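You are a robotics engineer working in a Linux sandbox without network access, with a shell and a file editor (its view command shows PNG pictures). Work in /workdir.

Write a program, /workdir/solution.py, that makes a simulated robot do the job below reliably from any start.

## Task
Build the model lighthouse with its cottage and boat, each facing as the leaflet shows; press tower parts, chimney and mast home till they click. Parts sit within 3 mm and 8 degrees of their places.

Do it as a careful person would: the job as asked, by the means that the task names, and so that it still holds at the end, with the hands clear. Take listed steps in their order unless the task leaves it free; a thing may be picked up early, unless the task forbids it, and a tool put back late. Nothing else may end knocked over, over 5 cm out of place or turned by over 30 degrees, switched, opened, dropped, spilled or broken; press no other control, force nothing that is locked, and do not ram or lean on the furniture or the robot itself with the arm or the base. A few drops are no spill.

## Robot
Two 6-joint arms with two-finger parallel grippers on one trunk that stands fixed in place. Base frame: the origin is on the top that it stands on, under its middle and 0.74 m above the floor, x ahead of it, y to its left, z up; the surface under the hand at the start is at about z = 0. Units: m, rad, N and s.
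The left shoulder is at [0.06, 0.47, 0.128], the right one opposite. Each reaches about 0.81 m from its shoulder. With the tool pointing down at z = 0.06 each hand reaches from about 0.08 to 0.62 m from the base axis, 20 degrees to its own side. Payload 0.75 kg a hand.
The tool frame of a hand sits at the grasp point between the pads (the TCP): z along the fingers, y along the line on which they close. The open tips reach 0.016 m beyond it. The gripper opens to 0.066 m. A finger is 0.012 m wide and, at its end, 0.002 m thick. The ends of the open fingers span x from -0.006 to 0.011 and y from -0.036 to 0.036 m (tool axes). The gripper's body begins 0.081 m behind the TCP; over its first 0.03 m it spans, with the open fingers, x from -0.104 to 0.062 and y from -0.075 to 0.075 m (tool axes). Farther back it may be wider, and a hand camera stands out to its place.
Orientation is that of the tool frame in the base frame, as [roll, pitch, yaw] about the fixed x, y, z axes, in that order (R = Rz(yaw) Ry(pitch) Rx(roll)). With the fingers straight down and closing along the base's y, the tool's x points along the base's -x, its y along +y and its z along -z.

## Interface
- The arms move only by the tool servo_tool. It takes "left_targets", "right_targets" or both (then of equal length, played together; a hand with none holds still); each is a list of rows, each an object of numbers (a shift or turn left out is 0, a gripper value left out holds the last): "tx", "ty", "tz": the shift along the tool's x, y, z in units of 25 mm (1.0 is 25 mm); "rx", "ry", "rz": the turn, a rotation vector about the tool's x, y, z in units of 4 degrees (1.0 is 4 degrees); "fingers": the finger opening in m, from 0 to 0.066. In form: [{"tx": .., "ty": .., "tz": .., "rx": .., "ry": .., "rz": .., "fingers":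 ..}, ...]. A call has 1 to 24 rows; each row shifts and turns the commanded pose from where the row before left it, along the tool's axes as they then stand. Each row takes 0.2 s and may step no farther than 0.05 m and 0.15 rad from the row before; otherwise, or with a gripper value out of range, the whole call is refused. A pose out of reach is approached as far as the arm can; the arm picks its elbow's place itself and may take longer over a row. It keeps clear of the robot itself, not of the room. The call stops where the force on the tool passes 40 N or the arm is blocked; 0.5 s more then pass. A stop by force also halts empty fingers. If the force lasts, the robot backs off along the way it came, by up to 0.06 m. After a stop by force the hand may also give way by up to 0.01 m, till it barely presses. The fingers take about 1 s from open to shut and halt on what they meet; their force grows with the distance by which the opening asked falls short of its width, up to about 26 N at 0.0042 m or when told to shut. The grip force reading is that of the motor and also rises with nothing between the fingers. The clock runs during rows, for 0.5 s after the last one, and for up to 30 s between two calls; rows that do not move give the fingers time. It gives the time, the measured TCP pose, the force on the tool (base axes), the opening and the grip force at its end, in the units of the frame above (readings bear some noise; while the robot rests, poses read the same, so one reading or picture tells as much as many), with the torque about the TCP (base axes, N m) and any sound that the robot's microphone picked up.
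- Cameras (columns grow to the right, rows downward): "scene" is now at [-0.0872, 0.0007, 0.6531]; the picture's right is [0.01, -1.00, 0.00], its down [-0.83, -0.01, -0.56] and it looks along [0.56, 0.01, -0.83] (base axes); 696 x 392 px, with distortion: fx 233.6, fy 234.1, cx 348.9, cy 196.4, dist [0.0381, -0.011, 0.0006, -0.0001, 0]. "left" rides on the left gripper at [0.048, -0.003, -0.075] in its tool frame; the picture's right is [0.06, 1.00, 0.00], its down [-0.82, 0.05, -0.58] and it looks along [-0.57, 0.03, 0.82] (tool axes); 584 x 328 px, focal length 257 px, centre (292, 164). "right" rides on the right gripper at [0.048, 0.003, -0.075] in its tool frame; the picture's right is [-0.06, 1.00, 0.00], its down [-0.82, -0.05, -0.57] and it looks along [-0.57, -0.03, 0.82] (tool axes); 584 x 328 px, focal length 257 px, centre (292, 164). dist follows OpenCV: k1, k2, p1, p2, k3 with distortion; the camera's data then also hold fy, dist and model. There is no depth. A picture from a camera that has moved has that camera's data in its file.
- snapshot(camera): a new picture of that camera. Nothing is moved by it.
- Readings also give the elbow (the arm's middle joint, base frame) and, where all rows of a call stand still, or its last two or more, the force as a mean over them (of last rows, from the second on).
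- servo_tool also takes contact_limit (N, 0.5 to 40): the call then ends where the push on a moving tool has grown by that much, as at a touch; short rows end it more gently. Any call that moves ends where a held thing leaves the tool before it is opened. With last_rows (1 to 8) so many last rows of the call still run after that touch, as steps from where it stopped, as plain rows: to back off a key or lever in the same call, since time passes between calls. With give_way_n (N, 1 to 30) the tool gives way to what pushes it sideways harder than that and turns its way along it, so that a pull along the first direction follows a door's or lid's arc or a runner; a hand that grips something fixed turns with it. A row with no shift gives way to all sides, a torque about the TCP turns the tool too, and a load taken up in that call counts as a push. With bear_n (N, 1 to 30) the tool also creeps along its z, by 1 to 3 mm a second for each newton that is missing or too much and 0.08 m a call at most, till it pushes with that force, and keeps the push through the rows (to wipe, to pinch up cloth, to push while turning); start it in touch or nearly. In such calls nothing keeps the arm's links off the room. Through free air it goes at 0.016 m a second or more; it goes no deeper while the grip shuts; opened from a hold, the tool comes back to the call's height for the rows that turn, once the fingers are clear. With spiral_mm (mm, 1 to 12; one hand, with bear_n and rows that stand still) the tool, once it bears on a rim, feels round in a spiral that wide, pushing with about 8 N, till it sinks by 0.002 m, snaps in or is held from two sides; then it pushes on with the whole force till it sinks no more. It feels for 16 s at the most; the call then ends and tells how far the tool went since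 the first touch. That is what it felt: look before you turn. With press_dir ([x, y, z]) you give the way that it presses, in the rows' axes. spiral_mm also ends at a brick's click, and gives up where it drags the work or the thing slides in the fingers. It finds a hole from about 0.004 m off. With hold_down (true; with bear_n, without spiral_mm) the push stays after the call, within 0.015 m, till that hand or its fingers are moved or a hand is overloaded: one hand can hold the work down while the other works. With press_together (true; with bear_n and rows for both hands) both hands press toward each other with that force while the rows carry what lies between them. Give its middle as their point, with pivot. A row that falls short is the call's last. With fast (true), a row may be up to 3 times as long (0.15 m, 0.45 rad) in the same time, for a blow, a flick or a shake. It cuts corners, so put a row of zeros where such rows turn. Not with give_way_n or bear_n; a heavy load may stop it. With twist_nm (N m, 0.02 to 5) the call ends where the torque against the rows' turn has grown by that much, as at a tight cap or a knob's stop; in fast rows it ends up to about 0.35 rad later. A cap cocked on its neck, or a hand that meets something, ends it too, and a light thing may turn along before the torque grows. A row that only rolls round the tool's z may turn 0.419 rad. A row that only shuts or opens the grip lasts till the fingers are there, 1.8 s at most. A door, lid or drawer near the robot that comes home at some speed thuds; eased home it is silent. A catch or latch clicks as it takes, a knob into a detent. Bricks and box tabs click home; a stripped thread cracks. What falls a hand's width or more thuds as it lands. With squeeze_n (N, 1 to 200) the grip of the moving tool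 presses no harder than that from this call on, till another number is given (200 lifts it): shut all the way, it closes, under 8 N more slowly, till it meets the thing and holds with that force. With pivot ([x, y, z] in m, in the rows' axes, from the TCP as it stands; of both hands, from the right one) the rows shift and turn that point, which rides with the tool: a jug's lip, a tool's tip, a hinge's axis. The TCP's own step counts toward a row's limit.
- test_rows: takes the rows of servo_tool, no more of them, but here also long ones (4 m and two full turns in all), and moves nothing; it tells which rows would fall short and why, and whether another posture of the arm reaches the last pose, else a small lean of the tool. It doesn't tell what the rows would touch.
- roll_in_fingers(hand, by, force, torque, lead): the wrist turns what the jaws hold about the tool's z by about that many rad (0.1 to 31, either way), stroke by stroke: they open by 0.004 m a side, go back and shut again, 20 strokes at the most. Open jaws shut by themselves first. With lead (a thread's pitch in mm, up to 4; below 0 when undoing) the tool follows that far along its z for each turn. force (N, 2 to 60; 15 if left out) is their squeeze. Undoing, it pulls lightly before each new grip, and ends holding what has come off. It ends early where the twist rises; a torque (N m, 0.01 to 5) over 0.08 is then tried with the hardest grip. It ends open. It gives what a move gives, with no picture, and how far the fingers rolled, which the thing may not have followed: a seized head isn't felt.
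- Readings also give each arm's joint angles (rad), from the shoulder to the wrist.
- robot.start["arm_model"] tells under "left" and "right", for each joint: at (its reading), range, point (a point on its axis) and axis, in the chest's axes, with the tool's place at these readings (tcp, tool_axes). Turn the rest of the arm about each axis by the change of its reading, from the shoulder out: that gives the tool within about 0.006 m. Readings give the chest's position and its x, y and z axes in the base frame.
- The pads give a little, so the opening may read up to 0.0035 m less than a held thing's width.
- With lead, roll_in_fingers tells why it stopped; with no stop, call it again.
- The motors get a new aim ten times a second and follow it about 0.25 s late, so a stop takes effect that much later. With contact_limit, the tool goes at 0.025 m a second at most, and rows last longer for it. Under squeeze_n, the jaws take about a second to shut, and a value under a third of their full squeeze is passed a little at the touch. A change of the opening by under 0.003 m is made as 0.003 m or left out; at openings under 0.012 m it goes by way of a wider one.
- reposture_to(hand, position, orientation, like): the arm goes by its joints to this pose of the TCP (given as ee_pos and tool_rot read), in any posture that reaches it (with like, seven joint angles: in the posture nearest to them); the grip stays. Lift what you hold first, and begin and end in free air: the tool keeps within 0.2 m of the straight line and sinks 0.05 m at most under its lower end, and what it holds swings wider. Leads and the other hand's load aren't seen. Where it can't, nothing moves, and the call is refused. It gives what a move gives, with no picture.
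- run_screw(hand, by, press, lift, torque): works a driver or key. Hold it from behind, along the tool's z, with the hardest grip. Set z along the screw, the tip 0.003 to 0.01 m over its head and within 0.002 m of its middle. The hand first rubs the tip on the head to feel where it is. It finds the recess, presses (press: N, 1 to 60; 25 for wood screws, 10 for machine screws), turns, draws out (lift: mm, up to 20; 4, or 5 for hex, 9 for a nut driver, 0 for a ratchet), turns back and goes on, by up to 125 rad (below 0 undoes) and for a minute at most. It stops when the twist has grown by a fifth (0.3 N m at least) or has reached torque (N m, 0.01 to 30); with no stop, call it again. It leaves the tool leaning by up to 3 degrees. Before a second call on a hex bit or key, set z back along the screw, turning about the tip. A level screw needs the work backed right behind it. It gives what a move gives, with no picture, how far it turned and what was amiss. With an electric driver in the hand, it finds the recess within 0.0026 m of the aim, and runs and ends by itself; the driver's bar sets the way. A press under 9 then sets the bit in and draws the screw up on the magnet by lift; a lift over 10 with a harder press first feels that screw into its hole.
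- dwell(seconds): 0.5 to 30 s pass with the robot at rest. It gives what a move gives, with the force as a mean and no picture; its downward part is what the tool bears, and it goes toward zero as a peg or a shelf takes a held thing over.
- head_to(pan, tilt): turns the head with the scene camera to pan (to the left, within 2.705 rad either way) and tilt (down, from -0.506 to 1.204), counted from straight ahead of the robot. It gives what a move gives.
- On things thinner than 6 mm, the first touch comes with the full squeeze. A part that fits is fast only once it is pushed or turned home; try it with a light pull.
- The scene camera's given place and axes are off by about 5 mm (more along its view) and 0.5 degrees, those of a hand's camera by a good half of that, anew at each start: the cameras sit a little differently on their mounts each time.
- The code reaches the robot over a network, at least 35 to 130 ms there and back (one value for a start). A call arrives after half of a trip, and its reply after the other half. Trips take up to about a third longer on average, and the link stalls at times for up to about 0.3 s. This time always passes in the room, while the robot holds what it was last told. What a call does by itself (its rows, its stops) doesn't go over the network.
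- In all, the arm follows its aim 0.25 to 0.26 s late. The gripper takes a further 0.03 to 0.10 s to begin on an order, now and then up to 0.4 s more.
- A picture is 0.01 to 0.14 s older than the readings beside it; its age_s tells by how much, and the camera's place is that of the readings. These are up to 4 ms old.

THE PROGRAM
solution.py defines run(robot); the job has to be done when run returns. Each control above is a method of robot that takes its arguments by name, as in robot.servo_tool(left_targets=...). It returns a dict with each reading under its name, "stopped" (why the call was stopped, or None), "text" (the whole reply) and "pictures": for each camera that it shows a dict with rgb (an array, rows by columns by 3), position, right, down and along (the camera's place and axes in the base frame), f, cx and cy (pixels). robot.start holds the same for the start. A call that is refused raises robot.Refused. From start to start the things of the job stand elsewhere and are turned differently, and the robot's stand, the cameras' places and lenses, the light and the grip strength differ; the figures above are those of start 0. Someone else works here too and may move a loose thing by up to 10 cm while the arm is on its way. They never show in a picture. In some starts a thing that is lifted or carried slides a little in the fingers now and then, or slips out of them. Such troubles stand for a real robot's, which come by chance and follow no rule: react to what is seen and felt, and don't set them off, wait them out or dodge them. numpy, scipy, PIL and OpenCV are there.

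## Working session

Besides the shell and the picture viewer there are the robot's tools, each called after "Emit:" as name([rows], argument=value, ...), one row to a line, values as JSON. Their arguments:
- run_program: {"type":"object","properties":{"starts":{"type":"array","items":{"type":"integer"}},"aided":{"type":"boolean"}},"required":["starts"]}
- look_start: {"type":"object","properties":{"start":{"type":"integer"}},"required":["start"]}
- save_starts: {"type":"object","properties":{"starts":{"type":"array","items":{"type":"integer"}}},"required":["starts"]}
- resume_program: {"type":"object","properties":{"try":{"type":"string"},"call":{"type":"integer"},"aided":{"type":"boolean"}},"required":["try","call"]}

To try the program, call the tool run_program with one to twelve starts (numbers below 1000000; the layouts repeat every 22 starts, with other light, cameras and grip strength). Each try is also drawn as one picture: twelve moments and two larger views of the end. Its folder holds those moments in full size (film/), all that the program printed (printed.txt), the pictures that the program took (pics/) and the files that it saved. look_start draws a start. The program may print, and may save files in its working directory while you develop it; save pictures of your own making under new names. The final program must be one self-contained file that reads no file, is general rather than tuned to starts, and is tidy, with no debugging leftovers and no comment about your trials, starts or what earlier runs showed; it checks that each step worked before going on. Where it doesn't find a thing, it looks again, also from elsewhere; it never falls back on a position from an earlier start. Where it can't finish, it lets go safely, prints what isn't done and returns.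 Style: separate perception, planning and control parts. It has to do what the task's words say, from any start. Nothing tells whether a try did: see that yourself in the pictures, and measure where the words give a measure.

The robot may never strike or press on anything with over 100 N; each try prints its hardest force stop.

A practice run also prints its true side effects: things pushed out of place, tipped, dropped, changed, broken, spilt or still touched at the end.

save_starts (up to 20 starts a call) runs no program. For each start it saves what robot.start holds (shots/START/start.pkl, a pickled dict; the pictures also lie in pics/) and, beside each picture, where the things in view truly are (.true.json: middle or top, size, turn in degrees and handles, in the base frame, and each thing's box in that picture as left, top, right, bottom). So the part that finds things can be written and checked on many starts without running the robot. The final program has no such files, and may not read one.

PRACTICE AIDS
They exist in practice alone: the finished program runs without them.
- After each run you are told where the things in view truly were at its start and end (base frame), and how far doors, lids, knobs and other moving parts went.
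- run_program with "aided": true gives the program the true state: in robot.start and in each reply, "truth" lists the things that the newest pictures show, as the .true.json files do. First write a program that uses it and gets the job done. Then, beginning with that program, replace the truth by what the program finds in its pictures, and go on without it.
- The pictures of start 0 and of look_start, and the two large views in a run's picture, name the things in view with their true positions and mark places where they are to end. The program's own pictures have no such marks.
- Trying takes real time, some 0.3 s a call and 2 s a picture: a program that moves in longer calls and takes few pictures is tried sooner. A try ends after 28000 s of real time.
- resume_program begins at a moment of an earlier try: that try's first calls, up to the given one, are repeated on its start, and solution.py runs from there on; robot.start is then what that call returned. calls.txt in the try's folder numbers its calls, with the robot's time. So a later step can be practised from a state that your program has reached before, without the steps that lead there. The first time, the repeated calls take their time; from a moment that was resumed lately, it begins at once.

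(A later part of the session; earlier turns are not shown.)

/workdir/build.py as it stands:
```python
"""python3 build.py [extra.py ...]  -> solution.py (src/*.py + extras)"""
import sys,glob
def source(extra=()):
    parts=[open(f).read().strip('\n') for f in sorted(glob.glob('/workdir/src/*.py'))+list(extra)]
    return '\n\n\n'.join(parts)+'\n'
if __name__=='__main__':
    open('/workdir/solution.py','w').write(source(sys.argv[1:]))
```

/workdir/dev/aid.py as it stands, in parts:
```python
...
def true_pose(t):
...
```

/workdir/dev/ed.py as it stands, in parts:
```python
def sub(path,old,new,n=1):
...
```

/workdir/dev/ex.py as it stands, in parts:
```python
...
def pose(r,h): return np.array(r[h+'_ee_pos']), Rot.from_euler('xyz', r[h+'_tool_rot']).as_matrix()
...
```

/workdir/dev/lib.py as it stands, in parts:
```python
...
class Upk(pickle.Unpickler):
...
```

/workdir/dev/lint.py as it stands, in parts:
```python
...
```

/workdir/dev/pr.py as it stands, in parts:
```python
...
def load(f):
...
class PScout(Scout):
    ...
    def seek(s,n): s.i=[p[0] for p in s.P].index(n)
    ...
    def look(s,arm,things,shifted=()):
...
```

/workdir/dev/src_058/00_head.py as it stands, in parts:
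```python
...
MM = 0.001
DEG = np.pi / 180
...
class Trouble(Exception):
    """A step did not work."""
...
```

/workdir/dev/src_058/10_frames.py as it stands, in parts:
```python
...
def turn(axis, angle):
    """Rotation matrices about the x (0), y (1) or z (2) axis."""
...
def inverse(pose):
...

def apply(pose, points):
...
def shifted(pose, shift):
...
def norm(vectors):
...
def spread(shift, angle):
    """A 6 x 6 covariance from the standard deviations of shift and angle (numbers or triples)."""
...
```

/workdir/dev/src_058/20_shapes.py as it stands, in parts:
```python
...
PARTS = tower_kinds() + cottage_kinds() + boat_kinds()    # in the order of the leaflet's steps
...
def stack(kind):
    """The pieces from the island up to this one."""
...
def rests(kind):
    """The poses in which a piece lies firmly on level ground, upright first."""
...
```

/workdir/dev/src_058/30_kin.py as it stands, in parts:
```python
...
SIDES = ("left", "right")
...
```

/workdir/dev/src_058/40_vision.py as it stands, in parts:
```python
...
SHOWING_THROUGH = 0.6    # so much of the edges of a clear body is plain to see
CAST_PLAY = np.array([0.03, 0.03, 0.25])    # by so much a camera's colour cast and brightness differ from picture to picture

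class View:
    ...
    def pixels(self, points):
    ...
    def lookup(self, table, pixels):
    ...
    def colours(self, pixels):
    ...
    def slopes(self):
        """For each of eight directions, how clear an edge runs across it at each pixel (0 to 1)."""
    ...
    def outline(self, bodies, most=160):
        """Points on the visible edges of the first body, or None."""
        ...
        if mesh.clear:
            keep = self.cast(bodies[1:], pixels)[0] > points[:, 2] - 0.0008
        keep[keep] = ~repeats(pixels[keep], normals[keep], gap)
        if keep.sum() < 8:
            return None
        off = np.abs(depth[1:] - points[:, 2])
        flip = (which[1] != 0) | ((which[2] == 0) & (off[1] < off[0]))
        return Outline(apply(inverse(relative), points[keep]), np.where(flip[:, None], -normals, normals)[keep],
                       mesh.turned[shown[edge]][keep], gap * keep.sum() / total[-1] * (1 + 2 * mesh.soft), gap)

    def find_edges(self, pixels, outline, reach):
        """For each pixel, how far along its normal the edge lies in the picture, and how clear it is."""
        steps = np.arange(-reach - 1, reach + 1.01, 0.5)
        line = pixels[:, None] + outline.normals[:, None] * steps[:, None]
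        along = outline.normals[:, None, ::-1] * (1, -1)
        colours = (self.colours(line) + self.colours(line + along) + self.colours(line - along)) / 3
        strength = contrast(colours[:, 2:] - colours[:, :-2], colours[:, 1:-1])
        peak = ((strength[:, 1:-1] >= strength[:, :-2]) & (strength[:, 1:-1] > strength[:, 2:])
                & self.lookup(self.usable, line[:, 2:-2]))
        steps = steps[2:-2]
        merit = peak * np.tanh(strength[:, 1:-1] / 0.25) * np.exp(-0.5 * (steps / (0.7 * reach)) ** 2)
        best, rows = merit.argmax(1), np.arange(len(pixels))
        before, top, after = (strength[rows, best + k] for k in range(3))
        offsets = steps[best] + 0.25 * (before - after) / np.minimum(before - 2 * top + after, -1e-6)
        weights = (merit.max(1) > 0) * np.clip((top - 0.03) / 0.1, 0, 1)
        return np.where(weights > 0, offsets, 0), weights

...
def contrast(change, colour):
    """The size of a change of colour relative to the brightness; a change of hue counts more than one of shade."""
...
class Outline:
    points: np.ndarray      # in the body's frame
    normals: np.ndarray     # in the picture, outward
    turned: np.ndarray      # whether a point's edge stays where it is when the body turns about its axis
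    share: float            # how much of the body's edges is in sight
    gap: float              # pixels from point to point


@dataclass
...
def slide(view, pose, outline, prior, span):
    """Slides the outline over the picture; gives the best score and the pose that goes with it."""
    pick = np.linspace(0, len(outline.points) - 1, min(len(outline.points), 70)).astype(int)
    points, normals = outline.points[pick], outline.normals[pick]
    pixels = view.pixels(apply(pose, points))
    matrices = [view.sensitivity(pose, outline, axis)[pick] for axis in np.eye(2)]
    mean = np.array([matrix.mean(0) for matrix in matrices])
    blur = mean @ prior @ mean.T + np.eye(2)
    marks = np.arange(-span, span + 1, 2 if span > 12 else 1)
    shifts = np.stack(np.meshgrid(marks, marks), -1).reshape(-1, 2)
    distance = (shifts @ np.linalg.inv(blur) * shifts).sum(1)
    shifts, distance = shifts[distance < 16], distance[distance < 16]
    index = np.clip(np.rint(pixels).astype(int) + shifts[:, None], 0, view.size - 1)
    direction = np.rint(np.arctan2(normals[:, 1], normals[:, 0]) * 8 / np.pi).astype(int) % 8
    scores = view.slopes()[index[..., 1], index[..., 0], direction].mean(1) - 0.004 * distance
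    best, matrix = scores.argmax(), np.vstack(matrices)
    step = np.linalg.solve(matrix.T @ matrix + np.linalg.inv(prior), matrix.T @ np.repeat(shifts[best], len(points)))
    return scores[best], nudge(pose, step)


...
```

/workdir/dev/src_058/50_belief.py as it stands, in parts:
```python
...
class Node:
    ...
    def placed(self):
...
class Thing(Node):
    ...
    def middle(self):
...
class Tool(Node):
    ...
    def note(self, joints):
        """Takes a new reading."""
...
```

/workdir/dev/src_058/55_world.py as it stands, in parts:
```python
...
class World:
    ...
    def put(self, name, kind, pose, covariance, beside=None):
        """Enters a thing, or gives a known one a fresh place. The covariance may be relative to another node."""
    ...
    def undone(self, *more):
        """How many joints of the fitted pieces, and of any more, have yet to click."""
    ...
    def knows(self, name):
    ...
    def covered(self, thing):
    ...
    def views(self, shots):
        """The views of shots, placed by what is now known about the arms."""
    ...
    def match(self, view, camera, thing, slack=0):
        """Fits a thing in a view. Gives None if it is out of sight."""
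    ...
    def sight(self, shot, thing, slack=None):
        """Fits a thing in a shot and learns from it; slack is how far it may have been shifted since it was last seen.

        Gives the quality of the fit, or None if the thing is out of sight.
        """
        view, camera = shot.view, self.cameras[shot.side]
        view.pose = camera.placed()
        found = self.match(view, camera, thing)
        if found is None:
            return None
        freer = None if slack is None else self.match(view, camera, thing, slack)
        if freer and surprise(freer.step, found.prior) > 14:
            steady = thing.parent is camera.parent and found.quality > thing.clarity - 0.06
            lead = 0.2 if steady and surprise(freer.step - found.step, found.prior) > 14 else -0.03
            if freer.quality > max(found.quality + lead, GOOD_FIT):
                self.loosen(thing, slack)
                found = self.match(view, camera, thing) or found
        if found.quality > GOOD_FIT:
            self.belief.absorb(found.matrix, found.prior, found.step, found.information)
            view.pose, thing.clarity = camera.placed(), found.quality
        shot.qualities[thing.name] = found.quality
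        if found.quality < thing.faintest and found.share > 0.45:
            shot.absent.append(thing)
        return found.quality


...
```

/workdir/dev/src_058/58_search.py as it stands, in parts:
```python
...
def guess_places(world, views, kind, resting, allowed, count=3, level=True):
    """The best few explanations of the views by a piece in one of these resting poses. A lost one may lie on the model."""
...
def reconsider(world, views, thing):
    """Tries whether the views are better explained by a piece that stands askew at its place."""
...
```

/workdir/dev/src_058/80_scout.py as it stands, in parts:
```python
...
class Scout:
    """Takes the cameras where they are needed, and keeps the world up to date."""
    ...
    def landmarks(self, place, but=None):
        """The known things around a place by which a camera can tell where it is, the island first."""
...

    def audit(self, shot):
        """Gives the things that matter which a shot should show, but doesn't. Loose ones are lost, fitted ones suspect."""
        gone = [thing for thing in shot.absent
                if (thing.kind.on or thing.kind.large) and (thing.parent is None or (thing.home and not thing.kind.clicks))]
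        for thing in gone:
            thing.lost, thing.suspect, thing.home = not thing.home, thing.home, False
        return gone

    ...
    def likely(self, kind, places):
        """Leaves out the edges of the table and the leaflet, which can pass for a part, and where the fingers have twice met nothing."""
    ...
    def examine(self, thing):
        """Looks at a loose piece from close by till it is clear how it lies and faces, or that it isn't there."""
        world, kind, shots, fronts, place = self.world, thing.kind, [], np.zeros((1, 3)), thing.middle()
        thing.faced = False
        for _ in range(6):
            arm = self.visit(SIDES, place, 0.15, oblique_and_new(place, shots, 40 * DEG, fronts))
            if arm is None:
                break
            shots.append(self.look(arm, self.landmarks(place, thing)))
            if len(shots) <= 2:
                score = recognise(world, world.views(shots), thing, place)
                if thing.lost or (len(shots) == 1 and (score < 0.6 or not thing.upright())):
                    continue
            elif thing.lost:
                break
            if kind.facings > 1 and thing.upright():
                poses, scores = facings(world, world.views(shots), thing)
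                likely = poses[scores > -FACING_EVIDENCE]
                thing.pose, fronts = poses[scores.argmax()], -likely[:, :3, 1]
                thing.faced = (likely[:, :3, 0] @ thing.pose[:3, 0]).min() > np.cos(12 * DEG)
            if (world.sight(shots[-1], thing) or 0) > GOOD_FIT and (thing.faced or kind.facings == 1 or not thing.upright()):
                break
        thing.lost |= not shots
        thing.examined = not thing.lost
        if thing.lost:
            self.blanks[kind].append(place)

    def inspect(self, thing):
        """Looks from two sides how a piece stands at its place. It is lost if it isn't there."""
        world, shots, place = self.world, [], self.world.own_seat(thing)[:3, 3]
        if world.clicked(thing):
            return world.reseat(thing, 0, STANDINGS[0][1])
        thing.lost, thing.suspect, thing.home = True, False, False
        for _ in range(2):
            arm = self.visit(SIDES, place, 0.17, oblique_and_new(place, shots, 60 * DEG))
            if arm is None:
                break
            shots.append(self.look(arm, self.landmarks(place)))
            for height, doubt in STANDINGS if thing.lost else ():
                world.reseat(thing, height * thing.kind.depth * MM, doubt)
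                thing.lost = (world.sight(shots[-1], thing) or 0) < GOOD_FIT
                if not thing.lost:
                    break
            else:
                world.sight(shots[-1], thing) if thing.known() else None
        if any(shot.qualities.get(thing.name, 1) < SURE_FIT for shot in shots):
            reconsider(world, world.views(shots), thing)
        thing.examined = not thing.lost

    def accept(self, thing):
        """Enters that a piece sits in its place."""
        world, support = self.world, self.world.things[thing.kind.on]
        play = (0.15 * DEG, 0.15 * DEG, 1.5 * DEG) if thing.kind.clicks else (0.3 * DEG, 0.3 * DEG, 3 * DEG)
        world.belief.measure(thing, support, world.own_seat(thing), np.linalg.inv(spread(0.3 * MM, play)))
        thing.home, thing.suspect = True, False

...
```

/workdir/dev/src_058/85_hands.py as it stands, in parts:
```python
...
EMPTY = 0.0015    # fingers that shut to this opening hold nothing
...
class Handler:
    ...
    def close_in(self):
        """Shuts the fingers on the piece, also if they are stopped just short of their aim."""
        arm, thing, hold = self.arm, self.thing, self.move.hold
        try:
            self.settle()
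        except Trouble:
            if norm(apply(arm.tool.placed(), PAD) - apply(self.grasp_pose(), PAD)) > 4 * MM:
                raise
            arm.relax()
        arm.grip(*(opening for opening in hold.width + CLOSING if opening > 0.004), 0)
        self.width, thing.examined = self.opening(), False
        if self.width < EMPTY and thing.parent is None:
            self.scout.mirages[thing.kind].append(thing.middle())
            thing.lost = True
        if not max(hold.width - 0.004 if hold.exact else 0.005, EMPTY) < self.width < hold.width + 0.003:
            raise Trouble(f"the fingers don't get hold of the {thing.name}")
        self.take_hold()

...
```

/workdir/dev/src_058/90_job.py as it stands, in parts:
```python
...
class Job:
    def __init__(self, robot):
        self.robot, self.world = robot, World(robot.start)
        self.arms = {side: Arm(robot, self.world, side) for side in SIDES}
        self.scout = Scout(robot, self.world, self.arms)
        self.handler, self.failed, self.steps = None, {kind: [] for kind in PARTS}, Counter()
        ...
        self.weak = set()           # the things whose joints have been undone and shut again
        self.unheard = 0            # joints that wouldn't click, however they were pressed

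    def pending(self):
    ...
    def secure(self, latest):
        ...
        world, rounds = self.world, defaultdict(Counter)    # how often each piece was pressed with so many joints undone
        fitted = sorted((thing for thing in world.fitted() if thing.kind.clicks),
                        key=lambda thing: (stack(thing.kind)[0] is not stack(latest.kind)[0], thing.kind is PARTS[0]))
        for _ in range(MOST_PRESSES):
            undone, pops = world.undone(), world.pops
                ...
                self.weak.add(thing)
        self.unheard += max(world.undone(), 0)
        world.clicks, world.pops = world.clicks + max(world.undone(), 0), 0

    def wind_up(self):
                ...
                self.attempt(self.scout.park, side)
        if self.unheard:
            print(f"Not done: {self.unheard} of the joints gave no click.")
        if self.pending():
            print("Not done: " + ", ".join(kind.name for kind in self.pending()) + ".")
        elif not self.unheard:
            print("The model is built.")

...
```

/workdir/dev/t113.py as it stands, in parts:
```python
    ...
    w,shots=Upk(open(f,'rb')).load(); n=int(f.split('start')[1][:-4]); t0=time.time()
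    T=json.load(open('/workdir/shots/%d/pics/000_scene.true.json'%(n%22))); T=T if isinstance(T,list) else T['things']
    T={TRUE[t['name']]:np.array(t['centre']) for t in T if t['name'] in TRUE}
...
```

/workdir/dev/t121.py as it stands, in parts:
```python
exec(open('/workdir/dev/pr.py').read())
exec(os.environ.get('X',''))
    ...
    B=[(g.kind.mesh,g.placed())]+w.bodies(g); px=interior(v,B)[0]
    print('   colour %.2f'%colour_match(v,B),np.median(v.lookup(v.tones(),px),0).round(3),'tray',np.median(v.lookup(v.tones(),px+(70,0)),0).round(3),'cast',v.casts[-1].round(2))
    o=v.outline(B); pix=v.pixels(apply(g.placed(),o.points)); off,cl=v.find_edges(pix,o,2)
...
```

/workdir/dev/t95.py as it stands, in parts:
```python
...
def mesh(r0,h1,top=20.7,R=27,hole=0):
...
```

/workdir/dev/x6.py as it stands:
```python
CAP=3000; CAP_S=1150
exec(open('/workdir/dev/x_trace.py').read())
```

View /tmp/g.png

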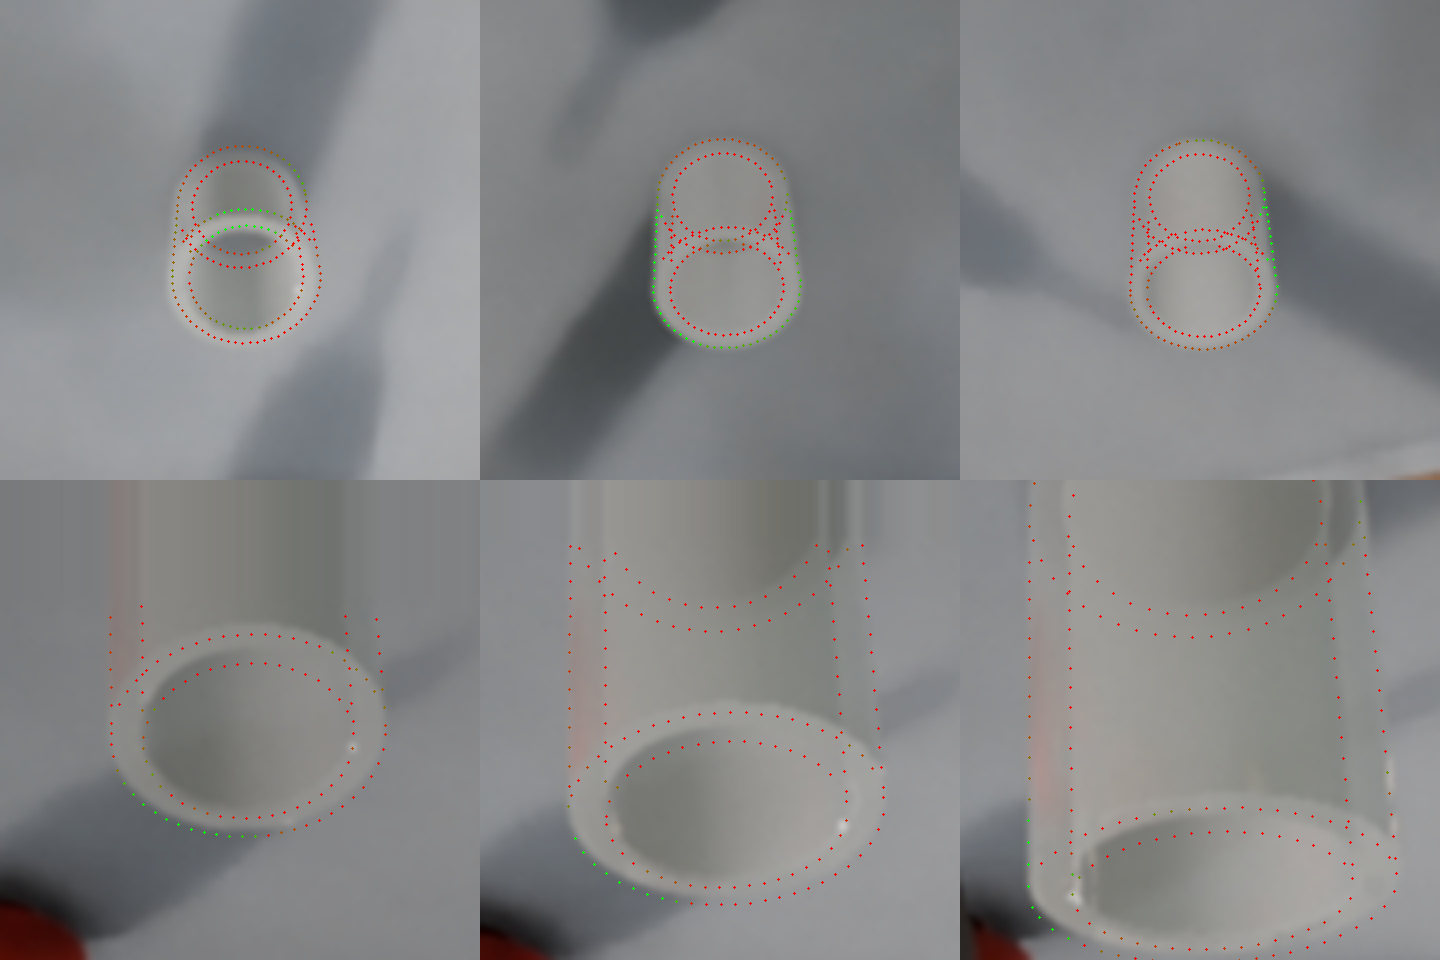

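```bash
cd /workdir && export OMP_NUM_THREADS=1 OPENBLAS_NUM_THREADS=1; grep -n "Outline(\|find_edges\|slopes()" src/*.py; cat > /tmp/e59.py <<'EOF'
from ed import *
sub('40','''gap * keep.sum() / total[-1] * (1 + 2 * mesh.soft), gap)
''','''gap * keep.sum() / total[-1] * (1 + 2 * mesh.soft), gap,
                       np.clip(USUAL_GRAIN / self.grain(pixels[keep]), 1, 3) if mesh.clear else 1)

    def grain(self, pixels):
        """How much the colour mostly changes from pixel to pixel around these pixels."""
        grid = np.stack(np.meshgrid(*np.linspace(pixels.min(0) - 12, pixels.max(0) + 12, 24).T), -1)
        changes = [contrast(self.colours(grid + step) - self.colours(grid - step), self.colours(grid)) for step in np.eye(2) / 2]
        return np.median(np.r_[np.hypot(*changes)[self.lookup(self.usable, grid)], USUAL_GRAIN]) + 1e-6
''')
sub('40','''strength = contrast(colours[:, 2:] - colours[:, :-2], colours[:, 1:-1])''','''strength = outline.gain * contrast(colours[:, 2:] - colours[:, :-2], colours[:, 1:-1])''')
sub('40','''    gap: float              # pixels from point to point
''','''    gap: float              # pixels from point to point
    gain: float             # the faint edges of a clear body count for more where the picture is smooth
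''')
sub('40','''scores = view.slopes()[index[..., 1], index[..., 0], direction].mean(1) - 0.004 * distance''','''scores = np.minimum(outline.gain * view.slopes()[index[..., 1], index[..., 0], direction], 1).mean(1) - 0.004 * distance''')
sub('40','''CAST_PLAY =''','''USUAL_GRAIN = 0.02       # the contrast from pixel to pixel against which edges are judged
CAST_PLAY =''')
EOF
PYTHONPATH=dev python3 /tmp/e59.py; sed -i "s/'cast',v.casts\[-1\].round(2))/'grain %.4f'%v.grain(px))/" dev/t121.py
cat > dev/t122.py <<'EOF'
"""glass: score where it is, and best score on the same tray if it is hidden (phantoms), for grains"""
exec(open('/workdir/dev/pr.py').read())
exec(os.environ.get('X',''))
for f in sys.argv[1:]:
    w,shots=Upk(open(f,'rb')).load(); n=int(f.split('start')[1][:-4]); t0=time.time()
    T=json.load(open('/workdir/shots/%d/pics/000_scene.true.json'%(n%22))); T=T if isinstance(T,list) else T['things']
    T={TRUE[t['name']]:t for t in T if t['name'] in TRUE}; C=w.things['island'].placed()@inverse(true_pose(T['island']))
    for k in PARTS:
        if k.name in T: w.put(k.name,k,C@true_pose(T[k.name]),spread(MM,DEG))
    g=w.things['glass']; g.lost=True; sc=Scout(None,w,None); views=w.views(shots[-2:]); out=''
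    for USUAL_GRAIN in (1e-4,.02,.03):
        G=guess_places(w,views,g.kind,rests(g.kind),lambda p:sc.likely(g.kind,p))
        ok=lambda x:norm(apply(x.pose,g.kind.mesh.middle)-g.middle())<.008 and abs(x.pose[2,2])>.9
        out+=' | %.2f %.2f'%(max([x.score for x in G if ok(x)],default=0),max([x.score for x in G if not ok(x)],default=0))
    print(f[8:-4],'%.0fs'%(time.time()-t0),' '.join('%.3f'%v.grain(v.pixels(apply(g.placed(),g.kind.mesh.hull))) for v in views),out,flush=True)
EOF
python3 dev/t121.py; F=(/tmp/sv/*.pkl); python3 dev/t122.py ${F[@]:0:13} > /tmp/o1.txt 2>&1 & python3 dev/t122.py ${F[@]:13} > /tmp/o2.txt 2>&1; wait; cat /tmp/o1.txt /tmp/o2.txt
```

```text
src/40_vision.py:159:        return Outline(apply(inverse(relative), points[keep]), np.where(flip[:, None], -normals, normals)[keep],
src/40_vision.py:162:    def find_edges(self, pixels, outline, reach):
src/40_vision.py:276:        offsets, clear = view.find_edges(pixels, outline, reach)
src/40_vision.py:303:    scores = view.slopes()[index[..., 1], index[..., 0], direction].mean(1) - 0.004 * distance
look 626 r island 0.83 second t 0.95 dome 0.84 glass 0.65
   colour 0.34 [-0.017 -0.011  4.627] tray [-0.016  0.016  4.757] grain 0.0129
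look 631 r second t 0.98 glass 0.94
   colour 0.62 [-0.013 -0.007  4.766] tray [-0.036  0.036  4.618] grain 0.0089
look 645 r island 0.74 second t 0.97 dome 0.93 glass 0.71
   colour 0.64 [-0.013 -0.005  4.806] tray [-0.033  0.03   4.619] grain 0.0097
look 608 r island 0.71 second t 0.91 dome 0.67 glass 0.51
   colour 0.23 [-0.019 -0.005  4.634] tray [-0.026  0.03   4.664] grain 0.0093
look 611 r island 0.69 second t 0.82 dome 0.49 glass 0.40
   colour 0.21 [-0.019 -0.008  4.609] tray [-0.027  0.03   4.649] grain 0.0087
look 615 r island 0.64 second t 0.77 dome 0.23! glass 0.36
   colour 0.20 [-0.016 -0.008  4.591] tray [-0.027  0.03   4.599] grain 0.0095
[626] [(0.46, [0.489, -0.313, 0.004], 1), (0.38, [0.499, -0.028, 0.046], 0), (0.35, [0.546, -0.118, 0.046], 0), (0.29, [0.467, -0.083, 0.049], 1)] true 0.47
[626, 631] [(0.59, [0.488, -0.314, 0.004], 1), (0.4, [0.384, -0.626, 0.0], 1), (0.29, [0.467, -0.083, 0.049], 1), (0.27, [0.485, -0.335, 0.02], 0)] true 0.59
[631, 645] [(0.64, [0.488, -0.314, 0.004], 1), (0.48, [0.559, -0.088, 0.032], 0), (0.44, [0.565, -0.077, 0.016], 1), (0.4, [0.384, -0.626, 0.0], 1)] true 0.64
050_start155 9s 0.022 0.019  | 0.69 0.61 | 0.69 0.62 | 0.77 0.66
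050_start158 10s 0.028 0.028  | 0.92 0.66 | 0.92 0.66 | 0.93 0.66
050_start159 7s 0.025 0.023  | 0.76 0.56 | 0.76 0.56 | 0.80 0.57
050_start161 7s 0.024 0.023  | 0.82 0.54 | 0.82 0.54 | 0.93 0.59
050_start162 8s 0.019 0.021  | 0.60 0.47 | 0.61 0.47 | 0.68 0.50
050_start163 6s 0.024 0.022  | 0.73 0.43 | 0.73 0.43 | 0.79 0.47
050_start165 9s 0.019 0.019  | 0.76 0.43 | 0.78 0.45 | 0.93 0.49
050_start167 7s 0.015 0.011  | 0.60 0.57 | 0.66 0.57 | 0.78 0.57
050_start169 8s 0.022 0.019  | 0.58 0.54 | 0.59 0.54 | 0.66 0.54
050_start172 8s 0.027 0.022  | 0.92 0.55 | 0.92 0.55 | 1.03 0.59
050_start174 9s 0.019 0.018  | 0.67 0.51 | 0.68 0.50 | 0.81 0.54
050_start175 7s 0.022 0.022  | 0.65 0.40 | 0.65 0.40 | 0.78 0.44
056_start163 7s 0.024 0.022  | 0.77 0.82 | 0.77 0.82 | 0.83 0.71
056_start169 8s 0.022 0.018  | 0.59 0.55 | 0.59 0.55 | 0.67 0.55
056_start176 7s 0.015 0.022  | 0.70 0.50 | 0.80 0.50 | 0.98 0.57
056_start180 10s 0.018 0.015  | 0.72 0.53 | 0.78 0.54 | 0.96 0.66
056_start184 8s 0.024 0.033  | 0.65 0.65 | 0.65 0.65 | 0.71 0.64
056_start185 9s 0.020 0.017  | 0.64 0.41 | 0.64 0.41 | 0.72 0.44
056_start189 7s 0.018 0.024  | 0.76 0.53 | 0.80 0.55 | 0.96 0.61
056_start191 10s 0.020 0.016  | 0.90 0.51 | 0.92 0.53 | 1.15 0.60
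056_start193 9s 0.017 0.017  | 0.85 0.54 | 0.93 0.54 | 1.18 0.60
056_start194 11s 0.032 0.036  | 0.80 0.41 | 0.80 0.41 | 0.80 0.41
056_start196 8s 0.020 0.019  | 0.87 0.52 | 0.87 0.52 | 1.09 0.62
056_start197 7s 0.018 0.021  | 0.71 0.51 | 0.74 0.51 | 0.85 0.58
059_start198 9s 0.026 0.017  | 0.42 0.48 | 0.50 0.48 | 0.66 0.48
059_start208 7s 0.015 0.016  | 0.77 0.43 | 0.89 0.48 | 1.08 0.56
```

```bash
cd /workdir && export OMP_NUM_THREADS=1 OPENBLAS_NUM_THREADS=1; cat > dev/t123.py <<'EOF'
exec(open('/workdir/dev/pr.py').read())
w,S=Upk(open('/tmp/g198.pkl','rb')).load(); g=w.things['glass']; g.lost=False; P=g.pose
for USUAL_GRAIN in (1e-4,.02,.025,.03):
    Q=[]
    for n in (626,631,645):
        v=w.views([S[n]])[0]; w.tools['right'].note(S[n].joints)
        for a in range(0,360,30):
            g.pose=shifted(P,turn(2,a*DEG)[:,0]*.045); m=w.match(v,w.cameras['right'],g)
            if m: Q.append(m.quality)
    print(USUAL_GRAIN,np.percentile(Q,[25,50,75,90,100]).round(2))
EOF
python3 dev/t123.py
cat > dev/t124.py <<'EOF'
exec(open('/workdir/dev/pr.py').read())
run_='059_start208'; sc=PScout(run_); w=sc.world=Upk(open('/tmp/w_%s.pkl'%run_,'rb')).load(); sc.seek(56)
_r=recognise
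def recognise(*a):
    r=_r(*a); print('  rec %.2f'%r,a[2].name,a[2].lost,a[2].middle().round(3),round(a[2].placed()[2,2],2)); return r
show=lambda:print('  island',w.things['island'].middle().round(3),[(np.degrees(w.tools[s].errors[:6]).round(1).tolist(),(w.tools[s].errors[6:9]/MM).round(0).tolist()) for s in SIDES])
show()
for k in ('chimney','cottage'): sc.examine(w.things[k]); show()
print([k.name for k in PARTS if not w.knows(k.name)],sc.P[sc.i][:2])
for n,c,f in sc.P[sc.i:sc.i+40]:
    j=json.load(open(f)); print('%d%s(%d %d %d)'%(n,c[0],*[100*(j['position'][i]+.095*j['along'][i]) for i in range(3)]),end=' ')
EOF
python3 dev/t124.py
```

```text
0.0001 [0.   0.   0.01 0.01 0.04]
0.02 [0.   0.03 0.04 0.06 0.13]
0.025 [0.01 0.03 0.05 0.08 0.14]
0.03 [0.01 0.03 0.06 0.09 0.14]
  island [ 0.526 -0.034  0.02 ] [([-0.1, 0.9, -1.3, 2.2, -3.2, -1.0], [-2.0, 2.0, 2.0]), ([-0.4, 0.1, -0.1, -0.7, 0.1, 1.1], [4.0, -3.0, -1.0])]
look 56 l island 0.05
  rec 0.52 chimney False [0.671 0.054 0.006] 0.0
look 63 r island 0.02 first tr 0.76
  rec 0.50 chimney False [0.671 0.054 0.006] 0.0
  island [ 0.526 -0.034  0.02 ] [([-0.1, 0.9, -1.3, 2.2, -3.2, -1.0], [-2.0, 2.0, 2.0]), ([-0.4, -0.1, -0.1, -0.8, 0.3, 1.2], [4.0, -3.0, -2.0])]
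look 67 r island 0.03 first tr 0.89
  rec 0.72 cottage False [0.41  0.012 0.018] 1.0
look 75 l island 0.10!
  rec 0.74 cottage False [0.41  0.012 0.018] 1.0
  island [ 0.526 -0.034  0.02 ] [([-0.1, 0.8, -1.1, 2.2, -3.3, -1.0], [-2.0, 2.0, 1.0]), ([-0.4, -0.1, -0.2, -0.7, 0.4, 1.3], [4.0, -3.0, -3.0])]
[] (83, 'right')
83r(45 -24 8) 88r(45 -19 8) 94r(49 -24 7) 100r(46 -22 10) 103r(46 -22 7) 107r(47 -22 5) 112r(47 -22 3) 121r(46 -22 10) 124r(49 -9 11) 130r(51 -8 7) 134r(50 -8 7) 139r(50 -8 6) 157r(50 -14 8) 160r(44 -9 8) 164r(44 -9 8) 167r(50 -14 8) 171r(50 -14 8) 174r(44 -9 8) 179r(52 -7 11) 182r(52 -7 9) 186r(53 -8 6) 191r(53 -7 4) 205r(44 -9 8) 208r(50 -14 8) 213r(50 -7 12) 216r(51 -7 10) 220r(51 -7 7) 225r(51 -7 6) 239r(51 -14 8) 242r(44 -10 8) 247r(50 -9 13) 250r(51 -9 11) 254r(51 -8 8) 259r(51 -8 6) 272r(49 -14 8) 278l(47 -3 7) 286r(50 -8 13) 289r(50 -8 11) 293r(51 -8 8) 298r(50 -8 6) 
```

```bash
cd /workdir && python3 - <<'EOF'
import json,glob,os,re,cv2,numpy as np
F=sorted(glob.glob('/workdir/runs/059_start208/pics/*.json'),key=lambda f:int(os.path.basename(f).split('_')[0]))
for f in F[57:]:
    j=json.load(open(f)); n,c=os.path.basename(f)[:-5].split('_'); print('%s%s(%d %d %d)'%(n,c[0],*[100*(j['position'][i]+.12*j['along'][i]) for i in range(3)]),end=' ')
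print()
tot=0
for r in sorted(glob.glob('runs/04[26]_*')+glob.glob('runs/05[06]_*')):
    L=[(int(m[1]),float(m[2]),m[3]) for m in re.finditer(r'look (\d+) .*?islan (\d\.\d+)(!?)',open(r+'/log.txt').read())]; tot+=len(L)
    low=[x for x in L if x[1]<.3]
    if low: print(r[5:],' '.join('%d:%.2f%s'%x for x in low))
print(tot)
def sheet(s,names,out,cols=3):
    I=[]
    for n in names:
        im=cv2.imread(f'/workdir/runs/059_start{s}/pics/{n}.png'); cv2.putText(im,n,(5,18),0,.6,(0,255,255),2); I.append(im)
    cv2.imwrite(out,cv2.resize(np.vstack([np.hstack(I[i:i+cols]) for i in range(0,len(I),cols)]),None,fx=.8,fy=.8))
N=[os.path.basename(f)[:-5] for f in F]
sheet(208,['124_right','139_right','157_right','272_right']+[N[i] for i in (64,66,67,71,74)],'/tmp/s208.jpg')
EOF
```

```text
312r(51 -12 7) 318l(49 -5 6) 326r(50 -6 13) 331s(0 0 56) 334l(50 9 15) 339r(48 -5 16) 342r(52 -7 7) 345r(56 -9 7) 350r(56 -7 10) 353r(57 -7 8) 357r(59 -7 6) 362r(59 -7 4) 378r(52 -6 7) 382r(56 -9 7) 385r(56 -9 7) 392l(54 -2 6) 399r(56 -3 14) 402r(57 -3 12) 406r(57 -2 8) 411r(57 -3 7) 427r(54 -9 7) 433l(54 -2 6) 441r(57 -7 14) 444r(58 -7 11) 448r(58 -6 9) 453r(58 -6 7) 465r(52 -7 7) 468r(56 -9 7) 473r(56 -7 10) 476r(57 -7 8) 480r(58 -7 5) 485r(58 -7 4) 498r(52 -7 7) 504l(54 -2 6) 508l(54 -2 5) 514r(55 -9 7) 518r(55 -5 14) 521r(56 -4 12) 525r(56 -4 9) 530r(56 -4 8) 542r(55 -9 7) 549l(54 -2 6) 556r(56 -6 14) 559r(57 -5 12) 563r(57 -4 10) 568r(57 -4 8) 582r(54 -9 6) 588l(54 -2 6) 595r(57 -7 13) 598r(58 -7 11) 602r(58 -7 8) 607r(58 -7 6) 621r(52 -7 7) 624r(56 -9 7) 627r(56 -9 7) 633l(54 -2 6) 641r(56 -4 14) 644r(57 -3 12) 648r(58 -3 8) 653r(58 -3 7) 665r(52 -7 7) 668r(56 -9 7) 
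042_start86 1449:0.26
046_start149 1140:0.23 1143:0.16
050_start158 560:0.20
050_start174 1333:0.15
056_start176 49:0.01 57:0.09! 66:0.11 71:0.09! 604:0.21 1085:0.03 1115:0.06 1119:0.16 1148:0.02
056_start180 481:0.16
056_start194 1038:0.25
056_start196 1440:0.22
4908
```

View /tmp/s208.jpg

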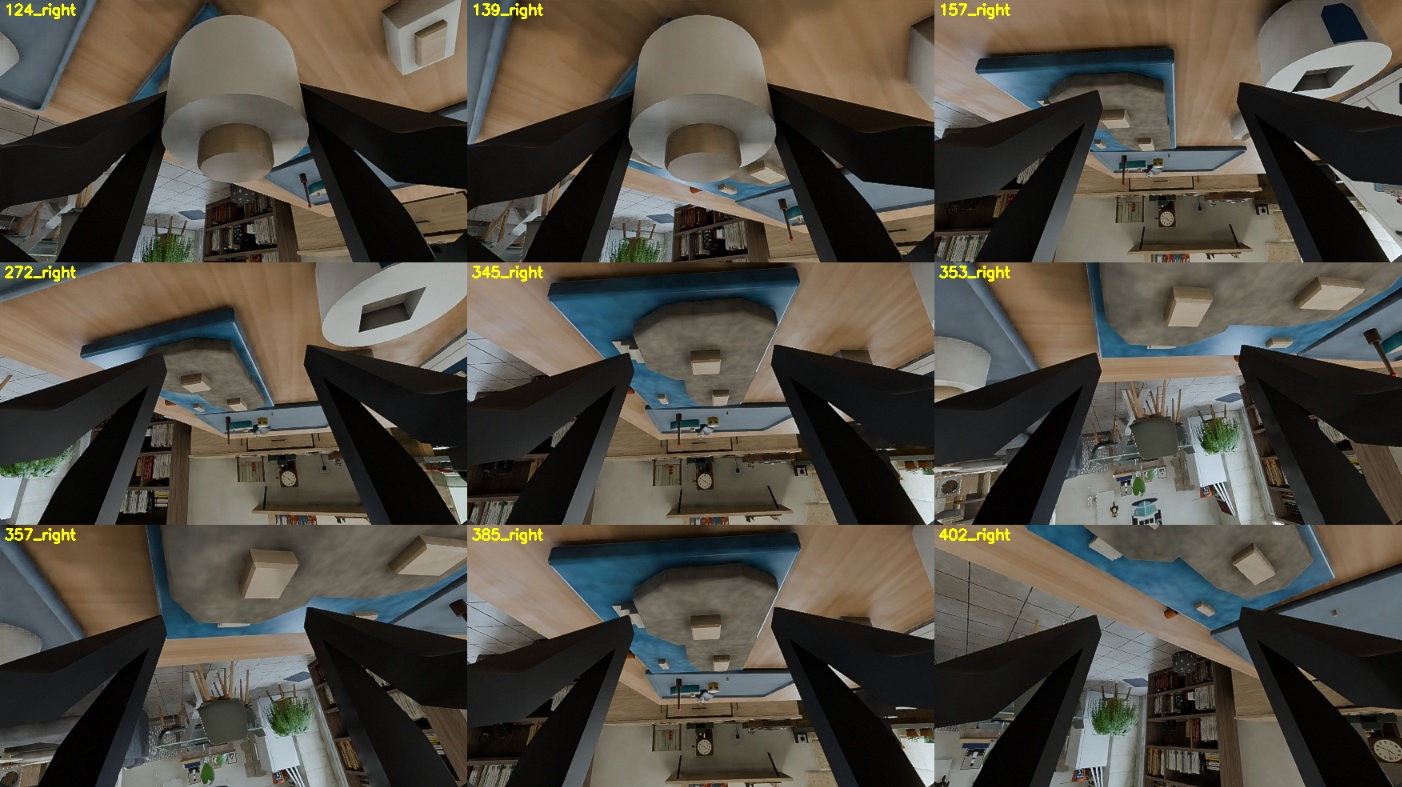

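```bash
cd /workdir && python3 - <<'EOF'
import glob,re
for r in sorted(glob.glob('runs/04[26]_*')+glob.glob('runs/05[06]_*')):
    low=[(int(m[1]),k[1],float(k[2]),k[3]) for m in re.finditer(r'look (\d+) (.*)',open(r+'/log.txt').read()) for k in re.finditer(r' (ft|st) (\d\.\d+)(!?)',m[2]) if float(k[2])<.2]
    if low: print(r[5:],' '.join('%d:%s %.2f%s'%x for x in low))
EOF
cat > /tmp/e60.py <<'EOF'
from ed import *
sub('40','USUAL_GRAIN = 0.02       #','USUAL_GRAIN = 0.025      #')
sub('55','''        if found.quality < thing.faintest and found.share > 0.45:
''','''        if found.quality < thing.faintest * (1 if found.share > 0.45 else 0.5 if thing.name == "island" else 0):
''')
sub('80','''    def audit(self, shot):''','''    def look_around(self, arm, place, but=None):
        """Looks at the landmarks around a place, and makes sure that the island hasn't been moved."""
        shot, island = self.look(arm, self.landmarks(place, but)), self.world.things["island"]
        if island in shot.absent:
            island.lost = True
            raise Trouble("the island isn't where it was")
        return shot

    def audit(self, shot):''')
sub('80','''            shots.append(self.look(arm, self.landmarks(place, thing)))''','''            shots.append(self.look_around(arm, place, thing))''')
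sub('80','''            shots.append(self.look(arm, self.landmarks(place)))''','''            shots.append(self.look_around(arm, place))''')
sub('80','''        thing.lost, thing.suspect, thing.home = True, False, False
''','''        thing.lost, thing.home = True, False
''')
sub('80','''            reconsider(world, world.views(shots), thing)
        thing.examined = not thing.lost
''','''            reconsider(world, world.views(shots), thing)
        thing.examined, thing.suspect = not thing.lost, False

    def unfelt(self, thing):
        """Enters that the fingers haven't met a piece where it seemed to be. One at its peg is lost only the second time."""
        self.mirages[thing.kind].append(thing.middle())
        if thing.parent is None or (len(self.mirages[thing.kind]) > 1 and not thing.home and not self.world.covered(thing)):
            thing.lost, thing.suspect = True, False
''')
sub('85','''        if self.width < EMPTY and thing.parent is None:
            self.scout.mirages[thing.kind].append(thing.middle())
            thing.lost = True
''','''        if self.width < (EMPTY if thing.parent is None else hold.width / 2):
            self.scout.unfelt(thing)
''')
sub('90','''        self.unheard = 0            # joints that wouldn't click, however they were pressed
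''','''        self.unheard = Counter()    # for the lowest part of each stack, the joints over it that haven't clicked
''')
sub('90','''        fitted = sorted((thing for thing in world.fitted() if thing.kind.clicks),
                        key=lambda thing: (stack(thing.kind)[0] is not stack(latest.kind)[0], thing.kind is PARTS[0]))
''','''        root = stack(latest.kind)[0]
        world.clicks -= self.unheard[root]                  # a press on the latest piece also bears on the joints under it
        fitted = sorted((thing for thing in world.fitted() if thing.kind.clicks),
                        key=lambda thing: (stack(thing.kind)[0] is not root, thing.kind is PARTS[0]))
''')
sub('90','''        self.unheard += max(world.undone(), 0)
        world.clicks, world.pops = world.clicks + max(world.undone(), 0), 0
''','''        self.unheard[root] = max(world.undone(), 0)
        world.clicks, world.pops = world.clicks + self.unheard[root], 0
''')
sub('90','''        if self.unheard:
            print(f"Not done: {self.unheard} of the joints gave no click.")''','''        unheard = sum(self.unheard.values())
        if unheard:
            print(f"Not done: {unheard} of the joints gave no click.")''')
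sub('90','''        elif not self.unheard:''','''        elif not unheard:''')
EOF
PYTHONPATH=dev python3 /tmp/e60.py && python3 dev/lint.py; for r in runs/04[26]_* runs/05[06]_*; do grep -B1 "don't get hold" $r/log.txt | grep -v "^--" | paste - - | sed -E "s/.*op ([0-9.]+).*hold of the/$(basename $r) \1/"; done | uniq -c | head -40
```

```text
050_start169 197:st 0.00 246:st 0.01 529:st 0.01 587:st 0.00!
lines 2961 longest 145
      1 042_start74 0.0 gallery
     10 050_start163 0.0 glass
      1 056_start163 0.0 glass
      1 056_start185 0.0 chimney
```

```bash
cd /workdir && cat > /tmp/e61.py <<'EOF'
from ed import *
sub('80','''        self.mirages[thing.kind].append(thing.middle())
        if thing.parent is None or (len(self.mirages[thing.kind]) > 1 and not thing.home and not self.world.covered(thing)):
''','''        again = any(norm(place - thing.middle()) < 0.05 for place in self.mirages[thing.kind])
        self.mirages[thing.kind].append(thing.middle())
        if thing.parent is None or (again and not thing.home and not self.world.covered(thing)):
''')
EOF
PYTHONPATH=dev python3 /tmp/e61.py && python3 dev/lint.py; sed -i 's/CAP_S=1150/CAP_S=1700/' dev/x6.py; python3 build.py dev/x6.py; cp -r src dev/src_060
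```

```text
lines 2962 longest 145
```

Emit:
run_program(starts=[198,204,208])

```text
start 198: the program ran to its end; ended at 1427 s after 1103 calls; force stops 0; side effects: lh cabin is still touched; picture: runs/061_start198/film.png
truly, at the start (base frame, m): model island middle [0.52, -0.01, 0.02], turned 90.0 degrees; model beacon middle [0.637, -0.3, 0.02], turned 91.0 degrees; model cottage middle [0.396, 0.059, 0.018], turned -36.0 degrees; cottage roof middle [0.422, 0.295, 0.023], turned -12.0 degrees; model fishing boat middle [0.528, 0.366, 0.018], turned -128.0 degrees; wheelhouse middle [0.603, 0.241, 0.014], turned -98.0 degrees; tower foot middle [0.441, -0.23, 0.028], turned 76.0 degrees; wide red tower ring middle [0.538, -0.384, 0.026], turned 91.0 degrees; wide white tower ring middle [0.631, -0.223, 0.026], turned 91.0 degrees; narrow red tower ring middle [0.532, -0.299, 0.026], turned 91.0 degrees; narrow white tower ring middle [0.638, -0.378, 0.026], turned 91.0 degrees; tower gallery middle [0.438, -0.385, 0.015], turned 91.0 degrees; lantern glass middle [0.437, -0.305, 0.023], turned 91.0 degrees; lantern dome middle [0.536, -0.219, 0.024], turned 91.0 degrees; model chimney middle [0.684, 0.086, 0.007], turned -141.0 degrees; model mast middle [0.627, 0.204, 0.036], turned 89.0 degrees
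truly, at the end (base frame, m): model island middle [0.52, -0.01, 0.02], turned 90.0 degrees; model cottage middle [0.486, 0.016, 0.047], turned 90.0 degrees; cottage roof middle [0.486, 0.017, 0.077], turned 90.0 degrees; model fishing boat middle [0.563, 0.054, 0.03], turned 90.0 degrees; wheelhouse middle [0.604, 0.241, 0.036], turned -98.0 degrees; tower foot middle [0.502, -0.076, 0.054], turned 91.0 degrees; wide red tower ring middle [0.502, -0.076, 0.09], turned 100.0 degrees; wide white tower ring middle [0.502, -0.076, 0.124], turned 125.0 degrees; narrow red tower ring middle [0.502, -0.076, 0.158], turned 92.0 degrees; narrow white tower ring middle [0.502, -0.076, 0.192], turned 103.0 degrees; tower gallery middle [0.502, -0.076, 0.215], turned 70.0 degrees; lantern glass middle [0.502, -0.076, 0.238], turned 35.0 degrees; lantern dome middle [0.502, -0.076, 0.27], turned 70.0 degrees; model chimney middle [0.486, 0.034, 0.095], turned -152.0 degrees; model mast middle [0.627, 0.204, 0.036], turned 89.0 degrees; second lighthouse tray middle [0.529, 0.276, 0.007], turned 89.0 degrees
()
  File "solution.py", line 2163, in shoot
    return self.world.take(self.world.hear(self.robot.snapshot(camera=self.side))["pictures"][self.side], self.side)
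                                           ~~~~~~~~~~~~~~~~~~~^^^^^^^^^^^^^^^^^^
  File "<string>", line 15, in call
SystemError: dev cap

calls 1103 real 1702

start 204: the program ran to its end; ended at 1444 s after 1133 calls; force stops 0; side effects: lh mast is still touched; picture: runs/061_start204/film.png
truly, at the start (base frame, m): model island middle [0.52, 0.04, 0.02], turned 90.0 degrees; model beacon middle [0.64, -0.251, 0.02], turned 85.0 degrees; model cottage middle [0.395, 0.312, 0.022], turned -83.0 degrees; cottage roof middle [0.49, 0.423, 0.023], turned -161.0 degrees; model fishing boat middle [0.562, 0.412, 0.018], turned -105.0 degrees; wheelhouse middle [0.566, 0.301, 0.014], turned -60.0 degrees; tower foot middle [0.452, -0.163, 0.028], turned 70.0 degrees; wide red tower ring middle [0.533, -0.325, 0.026], turned 85.0 degrees; wide white tower ring middle [0.641, -0.174, 0.026], turned 85.0 degrees; narrow red tower ring middle [0.535, -0.24, 0.026], turned 85.0 degrees; narrow white tower ring middle [0.633, -0.329, 0.026], turned 85.0 degrees; tower gallery middle [0.433, -0.317, 0.015], turned 85.0 degrees; lantern glass middle [0.44, -0.237, 0.023], turned 85.0 degrees; lantern dome middle [0.547, -0.161, 0.024], turned 85.0 degrees; model chimney middle [0.415, 0.094, 0.007], turned 141.0 degrees; model mast middle [0.625, 0.254, 0.036], turned 88.0 degrees
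truly, at the end (base frame, m): model island middle [0.52, 0.04, 0.02], turned 90.0 degrees; model cottage middle [0.485, 0.066, 0.047], turned 90.0 degrees; cottage roof middle [0.485, 0.066, 0.077], turned 90.0 degrees; model fishing boat middle [0.563, 0.104, 0.029], turned 90.0 degrees; wheelhouse middle [0.562, 0.086, 0.044], turned -90.0 degrees; tower foot middle [0.502, -0.026, 0.054], turned 90.0 degrees; wide red tower ring middle [0.502, -0.026, 0.09], turned 85.0 degrees; wide white tower ring middle [0.502, -0.026, 0.124], turned 104.0 degrees; narrow red tower ring middle [0.502, -0.026, 0.158], turned 65.0 degrees; narrow white tower ring middle [0.502, -0.026, 0.193], turned 95.0 degrees; tower gallery middle [0.502, -0.026, 0.216], turned 25.0 degrees; lantern glass middle [0.502, -0.026, 0.238], turned 6.0 degrees; lantern dome middle [0.502, -0.026, 0.27], turned 36.0 degrees; model chimney middle [0.485, 0.083, 0.095], turned 154.0 degrees; model mast middle [0.563, 0.117, 0.067], turned 79.0 degrees; second lighthouse tray middle [0.525, 0.329, 0.007], turned 88.0 degrees
()
  File "solution.py", line 2163, in shoot
    return self.world.take(self.world.hear(self.robot.snapshot(camera=self.side))["pictures"][self.side], self.side)
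                                           ~~~~~~~~~~~~~~~~~~~^^^^^^^^^^^^^^^^^^
  File "<string>", line 15, in call
SystemError: dev cap

calls 1133 real 1703

start 208: the program ran to its end; ended at 1479 s after 1088 calls; force stops 0; side effects: none; picture: runs/061_start208/film.png
truly, at the start (base frame, m): model island middle [0.518, -0.026, 0.02], turned 92.0 degrees; model beacon middle [0.658, -0.306, 0.02], turned 88.0 degrees; model cottage middle [0.402, 0.019, 0.018], turned -99.0 degrees; cottage roof middle [0.569, 0.359, 0.023], turned -63.0 degrees; model fishing boat middle [0.612, 0.284, 0.018], turned 5.0 degrees; wheelhouse middle [0.544, 0.261, 0.014], turned 135.0 degrees; tower foot middle [0.466, -0.227, 0.028], turned 73.0 degrees; wide red tower ring middle [0.555, -0.386, 0.026], turned 88.0 degrees; wide white tower ring middle [0.656, -0.229, 0.026], turned 88.0 degrees; narrow red tower ring middle [0.553, -0.3, 0.026], turned 88.0 degrees; narrow white tower ring middle [0.655, -0.384, 0.026], turned 88.0 degrees; tower gallery middle [0.455, -0.382, 0.015], turned 88.0 degrees; lantern glass middle [0.458, -0.302, 0.023], turned 88.0 degrees; lantern dome middle [0.561, -0.221, 0.024], turned 88.0 degrees; model chimney middle [0.666, 0.058, 0.007], turned 156.0 degrees; model mast middle [0.616, 0.214, 0.036], turned 84.0 degrees
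truly, at the end (base frame, m): model island middle [0.518, -0.026, 0.02], turned 92.0 degrees; model cottage middle [0.482, -0.001, 0.047], turned 92.0 degrees; cottage roof middle [0.482, 0.0, 0.077], turned 92.0 degrees; model fishing boat middle [0.612, 0.284, 0.018], turned 5.0 degrees; wheelhouse middle [0.544, 0.261, 0.014], turned 135.0 degrees; tower foot middle [0.502, -0.092, 0.054], turned 92.0 degrees; wide red tower ring middle [0.502, -0.092, 0.09], turned 119.0 degrees; wide white tower ring middle [0.502, -0.092, 0.124], turned 112.0 degrees; narrow red tower ring middle [0.502, -0.092, 0.158], turned 89.0 degrees; narrow white tower ring middle [0.502, -0.092, 0.192], turned 119.0 degrees; tower gallery middle [0.502, -0.092, 0.215], turned 70.0 degrees; lantern glass middle [0.502, -0.092, 0.238], turned 149.0 degrees; lantern dome middle [0.502, -0.092, 0.27], turned 141.0 degrees; model chimney middle [0.481, 0.017, 0.095], turned 100.0 degrees; model mast middle [0.616, 0.214, 0.036], turned 84.0 degrees; second lighthouse tray middle [0.525, 0.295, 0.007], turned 84.0 degrees
^^^^^^^^^^^^^^^^^^^^^^^^^^^^^^^^^^
  File "solution.py", line 2124, in follow
    self.send(commands[1:])
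    ~~~~~~~~~^^^^^^^^^^^^^^
  File "solution.py", line 2077, in send
    reply = self.robot.servo_tool(**{self.side + "_targets": rows})
  File "<string>", line 15, in call
SystemError: dev cap

calls 1088 real 1702
```

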